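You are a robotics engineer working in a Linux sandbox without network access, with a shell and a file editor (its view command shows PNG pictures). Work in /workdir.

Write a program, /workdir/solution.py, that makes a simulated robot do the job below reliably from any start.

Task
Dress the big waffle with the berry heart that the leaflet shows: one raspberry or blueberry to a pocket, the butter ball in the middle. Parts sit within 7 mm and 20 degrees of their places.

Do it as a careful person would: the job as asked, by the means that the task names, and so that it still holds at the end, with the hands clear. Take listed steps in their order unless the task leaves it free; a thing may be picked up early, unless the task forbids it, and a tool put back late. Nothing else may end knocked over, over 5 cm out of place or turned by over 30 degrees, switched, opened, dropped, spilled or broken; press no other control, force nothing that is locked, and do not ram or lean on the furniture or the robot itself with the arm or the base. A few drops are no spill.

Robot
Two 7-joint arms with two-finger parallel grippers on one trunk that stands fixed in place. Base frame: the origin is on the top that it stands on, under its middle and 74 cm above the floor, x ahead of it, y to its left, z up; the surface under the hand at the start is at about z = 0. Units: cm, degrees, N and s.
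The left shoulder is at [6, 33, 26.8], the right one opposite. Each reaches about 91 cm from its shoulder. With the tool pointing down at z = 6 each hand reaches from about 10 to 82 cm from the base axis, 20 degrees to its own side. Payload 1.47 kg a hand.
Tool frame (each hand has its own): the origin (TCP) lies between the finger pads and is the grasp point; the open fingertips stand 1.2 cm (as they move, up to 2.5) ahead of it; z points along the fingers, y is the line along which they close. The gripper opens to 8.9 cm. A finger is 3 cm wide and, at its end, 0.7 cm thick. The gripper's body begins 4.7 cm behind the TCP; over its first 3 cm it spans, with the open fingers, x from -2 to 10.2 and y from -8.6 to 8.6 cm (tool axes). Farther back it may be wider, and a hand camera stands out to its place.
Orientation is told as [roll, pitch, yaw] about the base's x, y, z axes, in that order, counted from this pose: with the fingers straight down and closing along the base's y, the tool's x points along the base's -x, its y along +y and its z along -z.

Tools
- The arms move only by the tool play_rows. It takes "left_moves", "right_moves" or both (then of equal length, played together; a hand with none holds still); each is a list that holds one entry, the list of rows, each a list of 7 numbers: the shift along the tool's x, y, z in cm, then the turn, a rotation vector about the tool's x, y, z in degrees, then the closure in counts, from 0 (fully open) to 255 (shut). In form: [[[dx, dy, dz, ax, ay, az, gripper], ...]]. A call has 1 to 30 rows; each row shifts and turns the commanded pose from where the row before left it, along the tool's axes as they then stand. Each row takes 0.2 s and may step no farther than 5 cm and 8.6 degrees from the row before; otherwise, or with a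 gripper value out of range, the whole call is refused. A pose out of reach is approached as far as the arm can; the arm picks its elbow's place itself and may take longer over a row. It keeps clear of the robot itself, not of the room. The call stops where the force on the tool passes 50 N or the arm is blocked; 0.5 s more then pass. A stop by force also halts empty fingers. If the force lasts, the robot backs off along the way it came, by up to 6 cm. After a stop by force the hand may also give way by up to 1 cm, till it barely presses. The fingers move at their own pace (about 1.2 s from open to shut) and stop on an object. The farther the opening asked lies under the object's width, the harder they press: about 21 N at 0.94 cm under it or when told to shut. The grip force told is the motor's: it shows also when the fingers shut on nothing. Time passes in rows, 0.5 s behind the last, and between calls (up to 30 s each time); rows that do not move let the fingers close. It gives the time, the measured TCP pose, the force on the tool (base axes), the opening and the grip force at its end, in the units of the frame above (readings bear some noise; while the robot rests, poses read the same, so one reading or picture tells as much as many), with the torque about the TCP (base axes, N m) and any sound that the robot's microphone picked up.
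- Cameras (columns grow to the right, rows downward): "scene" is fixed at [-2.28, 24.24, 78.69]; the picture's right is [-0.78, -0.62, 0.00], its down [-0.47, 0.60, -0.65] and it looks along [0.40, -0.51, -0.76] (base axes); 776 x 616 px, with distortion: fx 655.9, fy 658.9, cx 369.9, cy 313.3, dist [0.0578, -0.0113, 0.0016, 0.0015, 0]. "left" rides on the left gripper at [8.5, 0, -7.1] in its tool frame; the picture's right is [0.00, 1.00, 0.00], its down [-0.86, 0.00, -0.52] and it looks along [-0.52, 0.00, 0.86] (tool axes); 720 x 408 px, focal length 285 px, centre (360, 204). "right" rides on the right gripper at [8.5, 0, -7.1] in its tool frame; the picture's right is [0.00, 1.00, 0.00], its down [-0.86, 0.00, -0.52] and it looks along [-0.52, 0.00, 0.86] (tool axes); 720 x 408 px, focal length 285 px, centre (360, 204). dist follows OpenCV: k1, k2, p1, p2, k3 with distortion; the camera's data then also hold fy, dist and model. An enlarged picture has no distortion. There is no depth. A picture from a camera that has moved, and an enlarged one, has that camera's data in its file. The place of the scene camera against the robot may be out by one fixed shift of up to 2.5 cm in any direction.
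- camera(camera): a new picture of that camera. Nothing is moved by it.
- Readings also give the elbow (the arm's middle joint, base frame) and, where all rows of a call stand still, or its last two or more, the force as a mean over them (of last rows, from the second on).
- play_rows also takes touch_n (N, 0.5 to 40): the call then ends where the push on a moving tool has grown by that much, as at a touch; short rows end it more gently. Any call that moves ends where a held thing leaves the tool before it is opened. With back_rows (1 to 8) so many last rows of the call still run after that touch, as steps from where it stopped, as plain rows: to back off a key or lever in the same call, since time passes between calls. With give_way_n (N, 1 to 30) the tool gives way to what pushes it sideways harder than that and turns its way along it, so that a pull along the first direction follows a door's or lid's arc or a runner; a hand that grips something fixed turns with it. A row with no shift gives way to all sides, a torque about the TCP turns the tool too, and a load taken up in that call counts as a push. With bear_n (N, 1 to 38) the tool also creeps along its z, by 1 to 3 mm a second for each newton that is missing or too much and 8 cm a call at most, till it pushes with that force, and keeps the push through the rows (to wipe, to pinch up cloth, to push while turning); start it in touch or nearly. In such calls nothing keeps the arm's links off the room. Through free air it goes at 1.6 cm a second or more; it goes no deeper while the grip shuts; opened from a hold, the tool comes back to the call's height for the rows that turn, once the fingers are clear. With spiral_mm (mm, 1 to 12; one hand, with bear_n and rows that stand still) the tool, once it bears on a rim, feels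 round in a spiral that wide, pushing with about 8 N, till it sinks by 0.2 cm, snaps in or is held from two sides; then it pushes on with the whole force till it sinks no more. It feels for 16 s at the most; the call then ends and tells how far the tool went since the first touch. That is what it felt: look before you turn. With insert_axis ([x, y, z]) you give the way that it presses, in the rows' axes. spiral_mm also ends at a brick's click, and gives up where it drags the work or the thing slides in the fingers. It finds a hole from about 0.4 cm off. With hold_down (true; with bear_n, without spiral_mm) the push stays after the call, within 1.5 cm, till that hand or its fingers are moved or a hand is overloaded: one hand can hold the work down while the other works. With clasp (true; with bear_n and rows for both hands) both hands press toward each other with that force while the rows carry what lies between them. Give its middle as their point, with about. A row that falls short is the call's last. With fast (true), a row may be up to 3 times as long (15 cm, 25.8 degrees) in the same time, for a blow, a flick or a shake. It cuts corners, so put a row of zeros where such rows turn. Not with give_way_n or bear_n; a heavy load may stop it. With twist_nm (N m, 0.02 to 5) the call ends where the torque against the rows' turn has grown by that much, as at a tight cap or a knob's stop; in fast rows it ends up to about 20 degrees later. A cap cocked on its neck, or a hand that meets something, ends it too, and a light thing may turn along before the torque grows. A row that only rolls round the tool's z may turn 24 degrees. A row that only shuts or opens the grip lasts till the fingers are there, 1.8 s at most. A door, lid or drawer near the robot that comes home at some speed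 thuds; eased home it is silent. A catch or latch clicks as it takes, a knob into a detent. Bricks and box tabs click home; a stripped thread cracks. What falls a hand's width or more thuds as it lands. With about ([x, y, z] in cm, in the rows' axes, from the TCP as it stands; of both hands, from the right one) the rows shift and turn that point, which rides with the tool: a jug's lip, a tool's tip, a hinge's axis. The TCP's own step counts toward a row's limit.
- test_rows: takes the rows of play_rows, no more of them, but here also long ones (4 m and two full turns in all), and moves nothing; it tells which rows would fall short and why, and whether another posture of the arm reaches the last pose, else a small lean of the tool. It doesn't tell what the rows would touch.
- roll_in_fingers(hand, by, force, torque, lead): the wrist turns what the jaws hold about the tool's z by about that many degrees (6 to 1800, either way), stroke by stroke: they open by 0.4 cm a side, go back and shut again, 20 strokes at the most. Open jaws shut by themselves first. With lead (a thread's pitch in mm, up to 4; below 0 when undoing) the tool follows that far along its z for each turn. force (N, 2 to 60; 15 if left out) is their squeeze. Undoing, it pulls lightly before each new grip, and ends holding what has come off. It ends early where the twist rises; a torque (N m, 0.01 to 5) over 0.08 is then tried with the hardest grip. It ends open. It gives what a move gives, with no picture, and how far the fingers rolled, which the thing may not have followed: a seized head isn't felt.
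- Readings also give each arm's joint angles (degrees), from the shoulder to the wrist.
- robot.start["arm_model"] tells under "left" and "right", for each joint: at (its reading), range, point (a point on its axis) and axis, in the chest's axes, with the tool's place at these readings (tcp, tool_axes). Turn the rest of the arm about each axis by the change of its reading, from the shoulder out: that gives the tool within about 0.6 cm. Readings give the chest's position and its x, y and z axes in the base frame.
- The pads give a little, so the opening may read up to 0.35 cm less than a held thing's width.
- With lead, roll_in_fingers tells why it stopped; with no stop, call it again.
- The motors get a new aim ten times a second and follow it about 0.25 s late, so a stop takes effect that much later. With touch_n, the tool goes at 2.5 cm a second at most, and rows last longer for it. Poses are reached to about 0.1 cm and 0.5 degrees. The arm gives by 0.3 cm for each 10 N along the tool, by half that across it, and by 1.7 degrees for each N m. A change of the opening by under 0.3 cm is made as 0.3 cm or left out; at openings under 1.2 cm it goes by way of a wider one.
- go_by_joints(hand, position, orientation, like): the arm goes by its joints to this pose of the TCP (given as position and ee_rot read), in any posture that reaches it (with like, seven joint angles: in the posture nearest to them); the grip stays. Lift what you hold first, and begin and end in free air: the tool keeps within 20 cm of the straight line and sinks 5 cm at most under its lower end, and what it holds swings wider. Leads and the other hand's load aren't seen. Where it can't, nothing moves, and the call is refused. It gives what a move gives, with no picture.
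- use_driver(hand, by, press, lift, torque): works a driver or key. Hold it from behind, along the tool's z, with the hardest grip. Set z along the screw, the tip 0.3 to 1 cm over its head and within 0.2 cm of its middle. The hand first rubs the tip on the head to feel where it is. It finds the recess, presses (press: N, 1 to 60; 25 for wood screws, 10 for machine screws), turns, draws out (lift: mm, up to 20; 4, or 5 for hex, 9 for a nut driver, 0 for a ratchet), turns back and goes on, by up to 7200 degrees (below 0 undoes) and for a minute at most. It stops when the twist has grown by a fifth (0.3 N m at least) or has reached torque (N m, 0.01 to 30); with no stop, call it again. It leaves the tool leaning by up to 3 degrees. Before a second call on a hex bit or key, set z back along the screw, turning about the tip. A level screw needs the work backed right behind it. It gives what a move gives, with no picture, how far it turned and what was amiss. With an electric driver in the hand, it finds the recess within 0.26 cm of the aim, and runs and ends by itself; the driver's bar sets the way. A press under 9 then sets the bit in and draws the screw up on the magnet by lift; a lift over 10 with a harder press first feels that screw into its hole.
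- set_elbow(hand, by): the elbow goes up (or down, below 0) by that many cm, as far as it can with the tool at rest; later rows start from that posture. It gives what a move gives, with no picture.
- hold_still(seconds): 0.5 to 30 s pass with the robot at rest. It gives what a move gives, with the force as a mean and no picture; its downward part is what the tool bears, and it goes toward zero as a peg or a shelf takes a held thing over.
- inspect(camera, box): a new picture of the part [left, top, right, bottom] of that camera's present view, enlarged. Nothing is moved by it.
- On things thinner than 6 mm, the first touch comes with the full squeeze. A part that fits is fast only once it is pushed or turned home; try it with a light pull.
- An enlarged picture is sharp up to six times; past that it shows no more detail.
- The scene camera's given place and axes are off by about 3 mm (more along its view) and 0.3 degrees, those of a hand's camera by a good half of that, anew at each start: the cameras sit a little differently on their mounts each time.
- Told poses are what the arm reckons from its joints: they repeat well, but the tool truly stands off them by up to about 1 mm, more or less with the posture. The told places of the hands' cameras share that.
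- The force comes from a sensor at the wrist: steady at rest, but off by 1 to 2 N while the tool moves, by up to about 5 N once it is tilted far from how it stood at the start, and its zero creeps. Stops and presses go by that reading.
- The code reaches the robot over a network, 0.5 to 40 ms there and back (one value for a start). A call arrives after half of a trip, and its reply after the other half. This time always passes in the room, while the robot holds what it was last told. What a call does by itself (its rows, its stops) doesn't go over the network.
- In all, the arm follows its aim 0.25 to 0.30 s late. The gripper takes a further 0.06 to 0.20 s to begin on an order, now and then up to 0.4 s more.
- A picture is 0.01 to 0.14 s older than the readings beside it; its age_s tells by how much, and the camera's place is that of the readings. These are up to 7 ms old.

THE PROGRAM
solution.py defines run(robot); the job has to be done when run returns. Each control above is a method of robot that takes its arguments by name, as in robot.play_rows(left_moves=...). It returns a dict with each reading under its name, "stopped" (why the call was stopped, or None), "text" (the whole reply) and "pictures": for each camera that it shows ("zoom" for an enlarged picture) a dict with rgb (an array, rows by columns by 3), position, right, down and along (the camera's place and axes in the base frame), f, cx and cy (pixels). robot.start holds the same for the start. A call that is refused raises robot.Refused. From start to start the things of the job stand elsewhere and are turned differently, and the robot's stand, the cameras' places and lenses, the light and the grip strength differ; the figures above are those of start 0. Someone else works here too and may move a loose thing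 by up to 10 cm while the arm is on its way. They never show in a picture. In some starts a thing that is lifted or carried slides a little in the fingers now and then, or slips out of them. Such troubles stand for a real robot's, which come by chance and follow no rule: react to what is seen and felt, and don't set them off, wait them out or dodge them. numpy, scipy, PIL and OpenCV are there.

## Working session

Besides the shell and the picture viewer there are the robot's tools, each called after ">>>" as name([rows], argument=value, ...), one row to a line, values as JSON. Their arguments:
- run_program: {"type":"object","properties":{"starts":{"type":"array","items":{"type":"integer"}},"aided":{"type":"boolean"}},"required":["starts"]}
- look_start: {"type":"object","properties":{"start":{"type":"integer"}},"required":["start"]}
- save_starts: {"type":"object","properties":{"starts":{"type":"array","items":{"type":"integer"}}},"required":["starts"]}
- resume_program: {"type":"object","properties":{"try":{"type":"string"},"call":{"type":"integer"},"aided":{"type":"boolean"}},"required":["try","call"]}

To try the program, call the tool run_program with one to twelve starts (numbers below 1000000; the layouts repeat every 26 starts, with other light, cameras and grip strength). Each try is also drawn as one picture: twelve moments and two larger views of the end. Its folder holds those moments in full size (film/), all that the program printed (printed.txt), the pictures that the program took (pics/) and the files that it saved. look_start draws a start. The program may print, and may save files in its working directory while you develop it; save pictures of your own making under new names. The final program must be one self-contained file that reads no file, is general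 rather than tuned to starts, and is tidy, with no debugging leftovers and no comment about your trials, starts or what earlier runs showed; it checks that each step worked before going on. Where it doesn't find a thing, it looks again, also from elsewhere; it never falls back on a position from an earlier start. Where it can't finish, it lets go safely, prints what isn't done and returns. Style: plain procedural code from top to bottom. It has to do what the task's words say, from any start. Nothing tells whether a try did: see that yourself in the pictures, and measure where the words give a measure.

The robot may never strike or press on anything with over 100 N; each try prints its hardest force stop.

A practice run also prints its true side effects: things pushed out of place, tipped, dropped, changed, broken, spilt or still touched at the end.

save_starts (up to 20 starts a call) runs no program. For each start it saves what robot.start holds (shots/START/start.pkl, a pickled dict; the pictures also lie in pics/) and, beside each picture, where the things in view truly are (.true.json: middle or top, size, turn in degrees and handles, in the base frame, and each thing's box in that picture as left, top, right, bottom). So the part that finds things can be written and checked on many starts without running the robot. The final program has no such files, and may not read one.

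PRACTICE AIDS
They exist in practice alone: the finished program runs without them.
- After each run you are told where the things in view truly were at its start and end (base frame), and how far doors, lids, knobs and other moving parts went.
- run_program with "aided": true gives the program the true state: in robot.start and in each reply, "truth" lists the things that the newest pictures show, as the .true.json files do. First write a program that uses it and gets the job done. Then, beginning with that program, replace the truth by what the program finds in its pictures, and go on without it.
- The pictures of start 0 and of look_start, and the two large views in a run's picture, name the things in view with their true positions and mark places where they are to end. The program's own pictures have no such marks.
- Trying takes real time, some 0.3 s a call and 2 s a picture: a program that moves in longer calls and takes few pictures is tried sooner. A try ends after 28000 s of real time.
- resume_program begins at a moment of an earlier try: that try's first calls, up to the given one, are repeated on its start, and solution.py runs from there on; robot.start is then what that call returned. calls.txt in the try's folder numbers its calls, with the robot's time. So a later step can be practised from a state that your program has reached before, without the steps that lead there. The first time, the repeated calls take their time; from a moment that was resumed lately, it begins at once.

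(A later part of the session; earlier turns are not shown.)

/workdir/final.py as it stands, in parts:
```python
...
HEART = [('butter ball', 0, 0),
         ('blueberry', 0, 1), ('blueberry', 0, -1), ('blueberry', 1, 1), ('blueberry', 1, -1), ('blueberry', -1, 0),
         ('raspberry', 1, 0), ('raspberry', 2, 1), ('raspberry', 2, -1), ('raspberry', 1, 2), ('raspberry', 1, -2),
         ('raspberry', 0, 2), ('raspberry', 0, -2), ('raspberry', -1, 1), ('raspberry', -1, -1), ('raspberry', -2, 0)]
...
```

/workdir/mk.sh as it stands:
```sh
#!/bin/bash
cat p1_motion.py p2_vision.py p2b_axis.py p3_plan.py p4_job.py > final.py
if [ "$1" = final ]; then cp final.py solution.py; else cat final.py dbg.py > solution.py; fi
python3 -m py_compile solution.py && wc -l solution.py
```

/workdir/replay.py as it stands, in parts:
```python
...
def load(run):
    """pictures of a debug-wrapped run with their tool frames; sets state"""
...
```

>>> run_program(starts=[287,337,315,314,312,328], aided=true)

```text
start 287: the program ran to its end; ended at 528 s after 434 calls; force stops 0; side effects: none; picture: runs/069_start287/film.png
truly, at the start (base frame, cm): raspberry middle [26.3, -6.1, 1.4], turned -29.0 degrees; raspberry middle [34.1, -19.9, 1.0], turned 109.0 degrees; raspberry middle [13.8, -24.1, 1.0], turned -50.0 degrees; blueberry middle [25.1, -21.0, 0.8], turned -120.0 degrees; raspberry middle [2.0, -11.6, 1.0], turned -39.0 degrees; blueberry middle [12.3, -12.0, 0.8], turned 36.0 degrees; raspberry middle [6.6, 5.0, 1.0], turned 113.0 degrees; raspberry middle [46.4, -6.0, 1.4], turned 143.0 degrees; blueberry middle [11.0, -5.4, 0.8], turned 28.0 degrees; butter ball middle [41.2, -1.3, 1.3], turned 117.0 degrees; blueberry middle [41.9,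 -10.1, 1.2], turned 123.0 degrees; raspberry middle [22.1, -11.6, 1.4], turned -90.0 degrees; raspberry middle [47.0, -9.9, 1.4], turned -52.0 degrees; blueberry middle [34.2, -10.8, 1.2], turned -43.0 degrees; raspberry middle [46.3, -18.6, 1.0], turned 160.0 degrees; raspberry middle [46.5, -22.6, 1.0], turned 122.0 degrees
truly, at the end (base frame, cm): raspberry middle [33.5, -41.5, 3.4], turned -90.0 degrees; raspberry middle [33.6, -30.6, 3.4], turned -130.0 degrees; raspberry middle [36.3, -33.3, 3.4], turned -17.0 degrees; blueberry middle [30.8, -38.8, 3.2], turned -180.0 degrees; raspberry middle [33.5, -36.0, 3.4], turned -71.0 degrees; blueberry middle [30.9, -33.2, 3.2], turned 158.0 degrees; raspberry middle [30.8, -30.5, 3.4], turned -8.0 degrees; raspberry middle [25.5, -36.0, 3.4], turned 144.0 degrees; blueberry middle [33.6, -33.3, 3.2], turned 12.0 degrees; butter ball middle [30.9, -35.9, 3.3], turned 116.0 degrees; blueberry middle [28.0, -36.0, 3.2], turned 151.0 degrees; raspberry middle [36.2, -38.7, 3.4], turned -91.0 degrees; raspberry middle [28.2, -38.7, 3.4], turned -52.0 degrees; blueberry middle [33.4, -38.7, 3.2], turned 167.0 degrees; raspberry middle [28.1, -33.3, 3.4], turned 177.0 degrees; raspberry middle [30.8, -41.4, 3.4], turned 122.0 degrees
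{'WORLD': 3, 'SET ': 1}
[]
END t=528 real 628 []

start 337: the program ran to its end; ended at 562 s after 444 calls; force stops 0; side effects: none; picture: runs/069_start337/film.png
truly, at the start (base frame, cm): raspberry middle [43.9, 1.9, 1.4], turned 62.0 degrees; raspberry middle [19.5, -18.0, 1.0], turned 82.0 degrees; raspberry middle [6.9, 2.8, 1.0], turned 49.0 degrees; blueberry middle [15.7, -8.2, 0.8], turned 10.0 degrees; raspberry middle [10.2, -11.4, 1.0], turned -62.0 degrees; blueberry middle [38.0, -13.5, 0.8], turned 42.0 degrees; raspberry middle [50.4, -7.0, 1.4], turned -33.0 degrees; raspberry middle [25.0, -16.5, 1.0], turned 123.0 degrees; blueberry middle [28.1, -2.0, 1.2], turned 40.0 degrees; butter ball middle [42.4, -14.8, 0.9], turned -72.0 degrees; blueberry middle [50.2, -24.8, 0.8], turned -162.0 degrees; raspberry middle [50.3, 0.8, 1.4], turned -88.0 degrees; raspberry middle [10.3, -5.5, 1.0], turned -95.0 degrees; blueberry middle [23.5, -12.8, 0.8], turned -2.0 degrees; raspberry middle [30.7, -11.6, 1.0], turned 87.0 degrees; raspberry middle [40.2, -0.9, 1.4], turned 99.0 degrees
truly, at the end (base frame, cm): raspberry middle [33.2, -33.7, 3.4], turned 93.0 degrees; raspberry middle [38.6, -31.0, 3.4], turned 109.0 degrees; raspberry middle [35.8, -25.5, 3.4], turned -143.0 degrees; blueberry middle [35.8, -28.3, 3.2], turned -64.0 degrees; raspberry middle [41.3, -28.3, 3.4], turned -45.0 degrees; blueberry middle [38.4, -28.3, 3.2], turned -107.0 degrees; raspberry middle [33.2, -28.2, 3.4], turned 28.0 degrees; raspberry middle [41.1, -33.7, 3.4], turned -30.0 degrees; blueberry middle [38.6, -33.8, 3.2], turned 75.0 degrees; butter ball middle [35.8, -31.0, 3.3], turned -84.0 degrees; blueberry middle [33.2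, -31.0, 3.2], turned -134.0 degrees; raspberry middle [30.5, -31.0, 3.4], turned -107.0 degrees; raspberry middle [38.4, -25.7, 3.4], turned 163.0 degrees; blueberry middle [35.8, -33.7, 3.2], turned -59.0 degrees; raspberry middle [38.4, -36.4, 3.4], turned 91.0 degrees; raspberry middle [35.9, -36.4, 3.4], turned 130.0 degrees
{'False': 2, 'WORLD': 4}
[]
END t=562 real 643 []

start 315: the program ran to its end; ended at 535 s after 411 calls; force stops 0; side effects: none; picture: runs/069_start315/film.png
truly, at the start (base frame, cm): raspberry middle [47.7, -11.0, 1.0], turned -99.0 degrees; raspberry middle [49.2, -5.3, 1.4], turned 15.0 degrees; raspberry middle [7.4, -8.0, 1.0], turned -138.0 degrees; blueberry middle [18.7, -0.9, 0.8], turned -79.0 degrees; raspberry middle [42.6, -16.8, 1.0], turned -165.0 degrees; blueberry middle [37.6, -6.5, 1.2], turned -12.0 degrees; raspberry middle [4.3, -15.7, 1.0], turned 150.0 degrees; raspberry middle [50.8, -1.4, 1.4], turned -69.0 degrees; blueberry middle [37.0, -16.1, 0.8], turned 164.0 degrees; butter ball middle [15.4, -13.1, 0.9], turned -24.0 degrees; blueberry middle [14.7, -22.4, 0.8], turned 62.0 degrees; raspberry middle [44.0, 1.6, 1.4], turned 137.0 degrees; raspberry middle [43.1, -13.2, 1.0], turned 177.0 degrees; blueberry middle [9.6, -0.8, 0.8], turned 41.0 degrees; raspberry middle [33.0, -5.9, 1.4], turned -48.0 degrees; raspberry middle [30.0, -13.0, 1.0], turned 98.0 degrees
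truly, at the end (base frame, cm): raspberry middle [35.9, -36.4, 3.4], turned 174.0 degrees; raspberry middle [33.0, -28.3, 3.4], turned 44.0 degrees; raspberry middle [41.3, -28.3, 3.4], turned 145.0 degrees; blueberry middle [38.6, -28.3, 3.2], turned -48.0 degrees; raspberry middle [38.5, -36.4, 3.4], turned -57.0 degrees; blueberry middle [33.2, -30.9, 3.2], turned -10.0 degrees; raspberry middle [38.6, -30.9, 3.4], turned 166.0 degrees; raspberry middle [30.4, -31.0, 3.4], turned -71.0 degrees; blueberry middle [38.6, -33.7, 3.2], turned -16.0 degrees; butter ball middle [35.8, -31.0, 3.3], turned 3.0 degrees; blueberry middle [35.8, -28.3, 3.2], turned 19.0 degrees; raspberry middle [33.2, -33.7, 3.4], turned 78.0 degrees; raspberry middle [35.7, -25.6, 3.4], turned -151.0 degrees; blueberry middle [35.9, -33.8, 3.2], turned 175.0 degrees; raspberry middle [38.5, -25.6, 3.4], turned 72.0 degrees; raspberry middle [41.3, -33.7, 3.4], turned 128.0 degrees
{'WORLD': 3, 'SET ': 1}
[]
END t=535 real 610 []

start 314: the program ran to its end; ended at 485 s after 389 calls; force stops 0; side effects: none; picture: runs/069_start314/film.png
truly, at the start (base frame, cm): raspberry middle [35.0, -14.0, 1.0], turned -152.0 degrees; raspberry middle [40.2, -6.0, 1.4], turned -115.0 degrees; raspberry middle [34.1, -4.5, 1.4], turned -30.0 degrees; blueberry middle [40.2, 1.0, 1.2], turned -23.0 degrees; raspberry middle [26.9, -6.1, 1.4], turned -104.0 degrees; blueberry middle [50.5, 1.4, 1.2], turned -105.0 degrees; raspberry middle [14.7, -13.3, 1.0], turned 118.0 degrees; raspberry middle [51.1, -23.3, 1.0], turned -69.0 degrees; blueberry middle [8.0, -11.4, 0.8], turned -150.0 degrees; butter ball middle [52.1, -8.0, 1.3], turned -162.0 degrees; blueberry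 middle [44.4, -5.3, 1.2], turned -70.0 degrees; raspberry middle [18.0, -23.4, 1.0], turned 117.0 degrees; raspberry middle [46.8, -15.5, 1.0], turned -58.0 degrees; blueberry middle [30.1, -2.6, 1.2], turned -31.0 degrees; raspberry middle [10.2, -3.5, 1.0], turned 146.0 degrees; raspberry middle [19.5, -13.6, 1.0], turned 12.0 degrees
truly, at the end (base frame, cm): raspberry middle [35.8, -25.6, 3.4], turned -121.0 degrees; raspberry middle [33.2, -28.3, 3.4], turned -83.0 degrees; raspberry middle [35.9, -36.5, 3.4], turned 0.0 degrees; blueberry middle [38.6, -33.6, 3.2], turned 4.0 degrees; raspberry middle [38.5, -36.4, 3.4], turned 1.0 degrees; blueberry middle [33.3, -31.0, 3.2], turned -118.0 degrees; raspberry middle [41.3, -28.3, 3.4], turned 145.0 degrees; raspberry middle [30.5, -31.0, 3.4], turned -72.0 degrees; blueberry middle [35.8, -28.3, 3.2], turned 133.0 degrees; butter ball middle [35.8, -30.9, 3.3], turned -142.0 degrees; blueberry middle [38.4, -28.4, 3.2], turned 146.0 degrees; raspberry middle [38.5, -31.0, 3.4], turned 123.0 degrees; raspberry middle [33.2, -33.7, 3.4], turned -30.0 degrees; blueberry middle [35.9, -33.9, 3.2], turned -90.0 degrees; raspberry middle [38.5, -25.7, 3.4], turned -33.0 degrees; raspberry middle [41.3, -33.7, 3.4], turned 39.0 degrees
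{'WORLD': 3}
[]
END t=485 real 549 []

start 312: the program ran to its end; ended at 522 s after 413 calls; force stops 0; side effects: none; picture: runs/069_start312/film.png
truly, at the start (base frame, cm): raspberry middle [30.7, -9.3, 1.4], turned -169.0 degrees; raspberry middle [36.4, -7.5, 1.4], turned 130.0 degrees; raspberry middle [43.9, -12.8, 1.4], turned -148.0 degrees; blueberry middle [47.8, -25.8, 0.8], turned 51.0 degrees; raspberry middle [19.2, -30.5, 1.0], turned 38.0 degrees; blueberry middle [11.4, -0.7, 0.8], turned 92.0 degrees; raspberry middle [37.4, -25.5, 1.0], turned 162.0 degrees; raspberry middle [50.5, -31.7, 1.0], turned 103.0 degrees; blueberry middle [30.1, -15.8, 1.2], turned 19.0 degrees; butter ball middle [50.1, -8.4, 1.3], turned 136.0 degrees; blueberry middle [41.4, -25.2, 0.8], turned 12.0 degrees; raspberry middle [26.2, -17.5, 1.4], turned 85.0 degrees; raspberry middle [16.9, -9.0, 1.0], turned 85.0 degrees; blueberry middle [40.3, -12.3, 1.2], turned -44.0 degrees; raspberry middle [30.2, -24.3, 1.0], turned 12.0 degrees; raspberry middle [50.5, -12.8, 1.4], turned -162.0 degrees
truly, at the end (base frame, cm): raspberry middle [35.8, -35.6, 3.4], turned -144.0 degrees; raspberry middle [35.8, -46.4, 3.4], turned 131.0 degrees; raspberry middle [33.2, -38.4, 3.4], turned -117.0 degrees; blueberry middle [33.2, -41.1, 3.2], turned 77.0 degrees; raspberry middle [38.4, -35.7, 3.4], turned -38.0 degrees; blueberry middle [35.8, -43.7, 3.2], turned -26.0 degrees; raspberry middle [38.5, -46.5, 3.4], turned 100.0 degrees; raspberry middle [33.0, -43.7, 3.4], turned 25.0 degrees; blueberry middle [35.8, -38.3, 3.2], turned 136.0 degrees; butter ball middle [35.7, -41.0, 3.3], turned 144.0 degrees; blueberry middle [38.6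, -38.4, 3.2], turned 36.0 degrees; raspberry middle [38.5, -41.1, 3.4], turned -93.0 degrees; raspberry middle [41.1, -43.7, 3.4], turned -69.0 degrees; blueberry middle [38.6, -43.8, 3.2], turned -13.0 degrees; raspberry middle [41.3, -38.3, 3.4], turned 37.0 degrees; raspberry middle [30.4, -41.0, 3.4], turned 17.0 degrees
{'WORLD': 3, 'SET ': 1}
[]
END t=522 real 601 []

start 328: the program ran to its end; ended at 665 s after 549 calls; force stops 0; side effects: none; picture: runs/069_start328/film.png
truly, at the start (base frame, cm): raspberry middle [11.2, 1.2, 1.0], turned 84.0 degrees; raspberry middle [50.3, 8.5, 1.4], turned 112.0 degrees; raspberry middle [50.2, -11.1, 1.0], turned 173.0 degrees; blueberry middle [51.1, 2.2, 1.2], turned -127.0 degrees; raspberry middle [30.4, -4.3, 1.0], turned -115.0 degrees; blueberry middle [46.6, 6.1, 1.2], turned 146.0 degrees; raspberry middle [44.5, 2.4, 1.4], turned -176.0 degrees; raspberry middle [17.4, 10.7, 1.0], turned -64.0 degrees; blueberry middle [25.0, 11.8, 1.2], turned -106.0 degrees; butter ball middle [52.0, -3.1, 0.9], turned 85.0 degrees; blueberry middle [46.8, -5.1, 0.8], turned 57.0 degrees; raspberry middle [37.0, -3.7, 1.0], turned -132.0 degrees; raspberry middle [14.2, -10.8, 1.0], turned 107.0 degrees; blueberry middle [26.1, 7.6, 1.2], turned 106.0 degrees; raspberry middle [41.9, -2.9, 1.0], turned 65.0 degrees; raspberry middle [42.5, 8.8, 1.4], turned 8.0 degrees
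truly, at the end (base frame, cm): raspberry middle [41.3, -18.2, 3.4], turned 25.0 degrees; raspberry middle [30.5, -21.0, 3.4], turned -36.0 degrees; raspberry middle [35.8, -26.4, 3.4], turned -157.0 degrees; blueberry middle [33.2, -20.9, 3.2], turned -88.0 degrees; raspberry middle [41.1, -23.7, 3.4], turned 95.0 degrees; blueberry middle [38.5, -23.7, 3.2], turned 176.0 degrees; raspberry middle [33.2, -23.7, 3.4], turned -126.0 degrees; raspberry middle [38.5, -26.3, 3.4], turned 55.0 degrees; blueberry middle [35.9, -23.7, 3.2], turned 161.0 degrees; butter ball middle [35.7, -21.0, 3.3], turned 72.0 degrees; blueberry middle [38.5, -18.3, 3.2], turned 86.0 degrees; raspberry middle [38.5, -15.5, 3.4], turned -15.0 degrees; raspberry middle [38.6, -21.0, 3.4], turned 48.0 degrees; blueberry middle [35.8, -18.2, 3.2], turned -131.0 degrees; raspberry middle [35.8, -15.5, 3.4], turned 95.0 degrees; raspberry middle [33.1, -18.4, 3.4], turned -54.0 degrees
{'False': 2, 'WORLD': 4, 'SET ': 4}
[]
END t=665 real 759 []
```

```bash
cd /workdir; for s in 287 337 315 314 312 328; do echo "== $s"; python3 - <<E
import re,pickle,numpy as np
from final import HEART
L=open('runs/069_start$s/log.txt').read().split('\n')
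for i,l in enumerate(L):
    m=re.search(r'PICK \w+( ball)? \[\s*(\S+)\s+(\S+)',l)
    if 'False' in l:
        print('\n'.join(x[:170] for x in L[max(0,i-3):i+2]))
    elif m and np.hypot(float(m.group(2))-3,float(m.group(3)))<10:
        print(L[i-3][:130]); print(L[i-2][:110])
T=[t for n,t,r in pickle.load(open('runs/069_start$s/log.pkl','rb')) if t]
t=[x for x in T[-1] if x['name'] in ('raspberry','blueberry','butter ball')]
print('last view shows',len(t),'parts; max tilt',max(x['tilt'] for x in t))
E
done
```

```text
== 287
   pinpoint blueberry [11.05 -5.42  0.75] -> [11.07 -5.42  0.75] TRUE [11.0, -5.4, 0.8] d=[-0.07  0.02  0.05] tilt=0
   creep 0.04  [11.07 -5.42  0.53] yaw 16 lean 0 err [-0.    0.03  0.03] F [0.3, 0.0, 0.5]
   pinpoint raspberry [6.72 4.88 1.  ] -> [6.6  5.01 1.  ] TRUE [6.6, 5.0, 1.0] d=[ 0.   -0.01  0.  ] tilt=0
   creep 0.08  [7.12 5.31 0.78] yaw 210 lean 0 err [ 0.05 -0.02  0.06] F [0.1, -0.1, -0.1]
last view shows 16 parts; max tilt 0
== 337
t=40 WORLD 9 pics 16 parts 0 seated; waffle [ 35.73 -30.98  -0.12] tray [37.6  -2.   -0.25] leaflet [ 55.6 -21.    0. ] mount [-0.08 -0.    0.11 -0.02 -0.1  -0.14] clutte
   pinpoint butter ball [ 42.28 -14.78   0.9 ] -> [ 42.28 -14.73   0.9 ] TRUE [42.4, -14.8, 0.9] d=[ 0.12 -0.07  0.  ] tilt=0
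   creep 0.06  [ 42.28 -14.73   0.68] yaw -30 lean 0 err [-0.03 -0.06  0.  ] F [0.3, -0.2, -0.5]
   grip False from 170 3.01 0.0
   pinpoint butter ball [ 42.28 -14.73   0.9 ] -> None TRUE [50.0, -21.2, 0.9] d=[ 7.72 -6.47  0.  ] tilt=0
   creep 0.06  [ 42.28 -14.73   0.68] yaw -30 lean 0 err [-0.03 -0.06  0.  ] F [0.3, -0.2, -0.5]
   grip False from 170 3.01 0.0
   pinpoint butter ball [ 42.28 -14.73   0.9 ] -> None TRUE [50.0, -21.2, 0.9] d=[ 7.72 -6.47  0.  ] tilt=0
t=74 PICK butter ball [ 42.28 -14.73   0.9 ] -> False None gf 0.1 open 3.01 tests 4
t=101 WORLD 9 pics 16 parts 0 seated; waffle [ 35.69 -30.96  -0.13] tray [37.6 -2.   0.5] leaflet [ 55.6 -21.    0. ] mount [-0.08 -0.    0.11 -0.02 -0.1  -0.14] clutter 
   pinpoint raspberry [10.25 -5.53  1.  ] -> [10.18 -5.53  1.  ] TRUE [10.3, -5.5, 1.0] d=[0.12 0.03 0.  ] tilt=0
   creep 0.04  [10.18 -5.53  0.78] yaw 16 lean 0 err [ 0.   -0.04  0.  ] F [0.2, -0.1, -0.1]
   pinpoint raspberry [6.81 2.75 1.  ] -> [6.89 2.78 1.  ] TRUE [6.9, 2.8, 1.0] d=[0.01 0.02 0.  ] tilt=0
   creep 0.11  [7.46 2.94 0.78] yaw 196 lean 0 err [ 0.04 -0.08  0.07] F [0.2, -0.1, 0.4]
last view shows 16 parts; max tilt 0
== 315
   pinpoint blueberry [ 9.79 -1.04  0.75] -> [ 9.64 -0.89  0.75] TRUE [9.6, -0.8, 0.8] d=[-0.04  0.09  0.05] tilt=0
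   creep 0.13  [ 9.64 -0.89  0.53] yaw 134 lean 0 err [-0.09  0.08 -0.06] F [-0.2, -0.4, 0.1]
   pinpoint raspberry [ 7.47 -8.04  1.  ] -> [ 7.42 -8.06  1.  ] TRUE [7.4, -8.0, 1.0] d=[-0.02  0.06  0.  ] tilt=0
   creep 0.06  [ 7.42 -8.06  0.78] yaw 74 lean 0 err [ 0.01  0.05 -0.04] F [0.2, -0.2, 0.1]
last view shows 16 parts; max tilt 0
== 314
   pinpoint raspberry [10.08 -3.44  1.  ] -> [10.1  -3.54  1.  ] TRUE [10.2, -3.5, 1.0] d=[0.1  0.04 0.  ] tilt=0
   creep 0.07  [10.1  -4.54  0.78] yaw 90 lean 0 err [ 0.05 -0.04 -0.03] F [-0.1, 0.2, -0.3]
last view shows 16 parts; max tilt 3
== 312
   pinpoint blueberry [11.47 -1.14  0.75] -> [11.42 -1.01  0.75] TRUE [11.4, -0.7, 0.8] d=[-0.02  0.31  0.05] tilt=0
   creep 0.13  [11.42 -1.01  0.53] yaw 30 lean 0 err [ 0.02  0.13 -0.04] F [-0.1, 0.1, -0.1]
last view shows 16 parts; max tilt 0
== 328
   pinpoint raspberry [11.08  1.23  1.  ] -> [11.11  1.13  1.  ] TRUE [11.2, 1.2, 1.0] d=[0.09 0.07 0.  ] tilt=0
   creep 0.07  [11.41  1.66  0.78] yaw 60 lean 0 err [0.02 0.04 0.05] F [-0.5, 0.0, -0.1]
t=438 PUT raspberry (0, -2) True waffle [ 35.81 -20.93   0.24]
   pinpoint raspberry [44.47  2.43  1.4 ] -> [44.45  2.41  1.4 ] TRUE [44.5, 2.4, 1.4] d=[ 0.05 -0.01  0.  ] tilt=0
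   creep 0.16  [44.45  3.01  1.18] yaw 90 lean 0 err [-0.09  0.09  0.1 ] F [-0.4, -0.2, 0.1]
   grip False from 170 2.92 0.0
   pinpoint raspberry [44.45  2.41  1.4 ] -> None TRUE [50.6, 4.3, 1.4] d=[6.15 1.89 0.  ] tilt=0
   creep 0.16  [44.45  3.01  1.18] yaw 90 lean 0 err [-0.09  0.09  0.1 ] F [-0.4, -0.2, 0.1]
   grip False from 170 2.92 0.0
   pinpoint raspberry [44.45  2.41  1.4 ] -> None TRUE [50.6, 4.3, 1.4] d=[6.15 1.89 0.  ] tilt=0
t=469 PICK raspberry [44.45  2.41  1.4 ] -> False None gf 0.1 open 2.92 tests 89
t=498 WORLD 9 pics 16 parts 13 seated; waffle [ 35.84 -20.98   0.4 ] tray [37.8   8.    0.25] leaflet [55.  -7.8  0. ] mount [ 0.08 -0.1   0.27  0.12  0.19 -0.29] clutter
last view shows 16 parts; max tilt 0
```

```bash
cd /workdir; ./mk.sh final; cp final.py bak2/final_v2.py; diff bak2/final_v1.py solution.py; awk 'length>120' solution.py | wc -l; grep -n "open(\|truth\|pickle\|import " solution.py; python3 -m pyflakes solution.py 2>/dev/null
```

```text
1053 solution.py
320c320
<                 parts.append({'kind': kind, 'at': point, 'sightings': sightings, 'misses': 0, 'moves': 0})
---
>                 parts.append({'kind': kind, 'at': point, 'sightings': sightings, 'misses': [], 'moves': 0})
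621a622,630
> def awkward_by_plate(pose):
>     """How far the hand, and its camera's line of sight, reach into the plate that juts from the trunk's post."""
>     tip, yaw, lean = pose
>     points = [(4.3, 0, -8), (0, 0, 0), (0, 5, -6), (0, -5, -6), (10, 0, -9)]
>     x, y, _ = (tip + np.array(points) @ axes(yaw, lean).T).T
>     sight, *hand = np.clip(4.7 - np.hypot(x - np.clip(x, 0, 4.8), y), 0, None)
>     return sight + 0.5 * max(hand)
> 
> 
677c686,688
<     """(yaw, lean, offset, closure on the way down) of the grasps of a part, the best first."""
---
>     """(yaw, lean, offset, closure on the way down) of the grasps of a part, the best first.
> 
>     Headings near those at which the part was missed before come later."""
692c703,704
<             cost = crowding(room) + 0.8 * strain(pose) + 0.8 * along ** 2 + abs(yaw + 30) / 250
---
>             cost = crowding(room) + 0.8 * (strain(pose) + along ** 2) + awkward_by_plate(pose) + abs(yaw + 30) / 250
>             cost += sum(1.5 * max(0, np.cos(np.radians(yaw - missed))) ** 2 for missed in part['misses'])
797c809
<     """Looks over the whole table. Parts that are still where they were keep their count of missed picks."""
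---
>     """Looks over the whole table. Parts that are still where they were keep their list of missed picks."""
812c824,825
<         part['misses'] = sum(old['misses'] for old in before['parts'] if np.linalg.norm(old['at'] - part['at']) < 0.4)
---
>         part['misses'] = [yaw for old in before['parts'] if np.linalg.norm(old['at'] - part['at']) < 0.4
>                           for yaw in old['misses']]
989c1002
<         return (not astray, wanted.index(part['kind']), part['misses'], polar(part['at'])[0])
---
>         return (not astray, wanted.index(part['kind']), len(part['misses']), polar(part['at'])[0])
992c1005
<     return min((part for part in loose if part['misses'] < 4), key=rank, default=None)
---
>     return min((part for part in loose if len(part['misses']) < 6), key=rank, default=None)
1002c1015
<             part['misses'] += 1
---
>             part['misses'].append(present_pose()[1])
0
6:import cv2
7:import numpy as np
8:from scipy.ndimage import map_coordinates
9:from scipy.optimize import least_squares, minimize
10:from scipy.spatial.distance import cdist
11:from scipy.spatial.transform import Rotation
```

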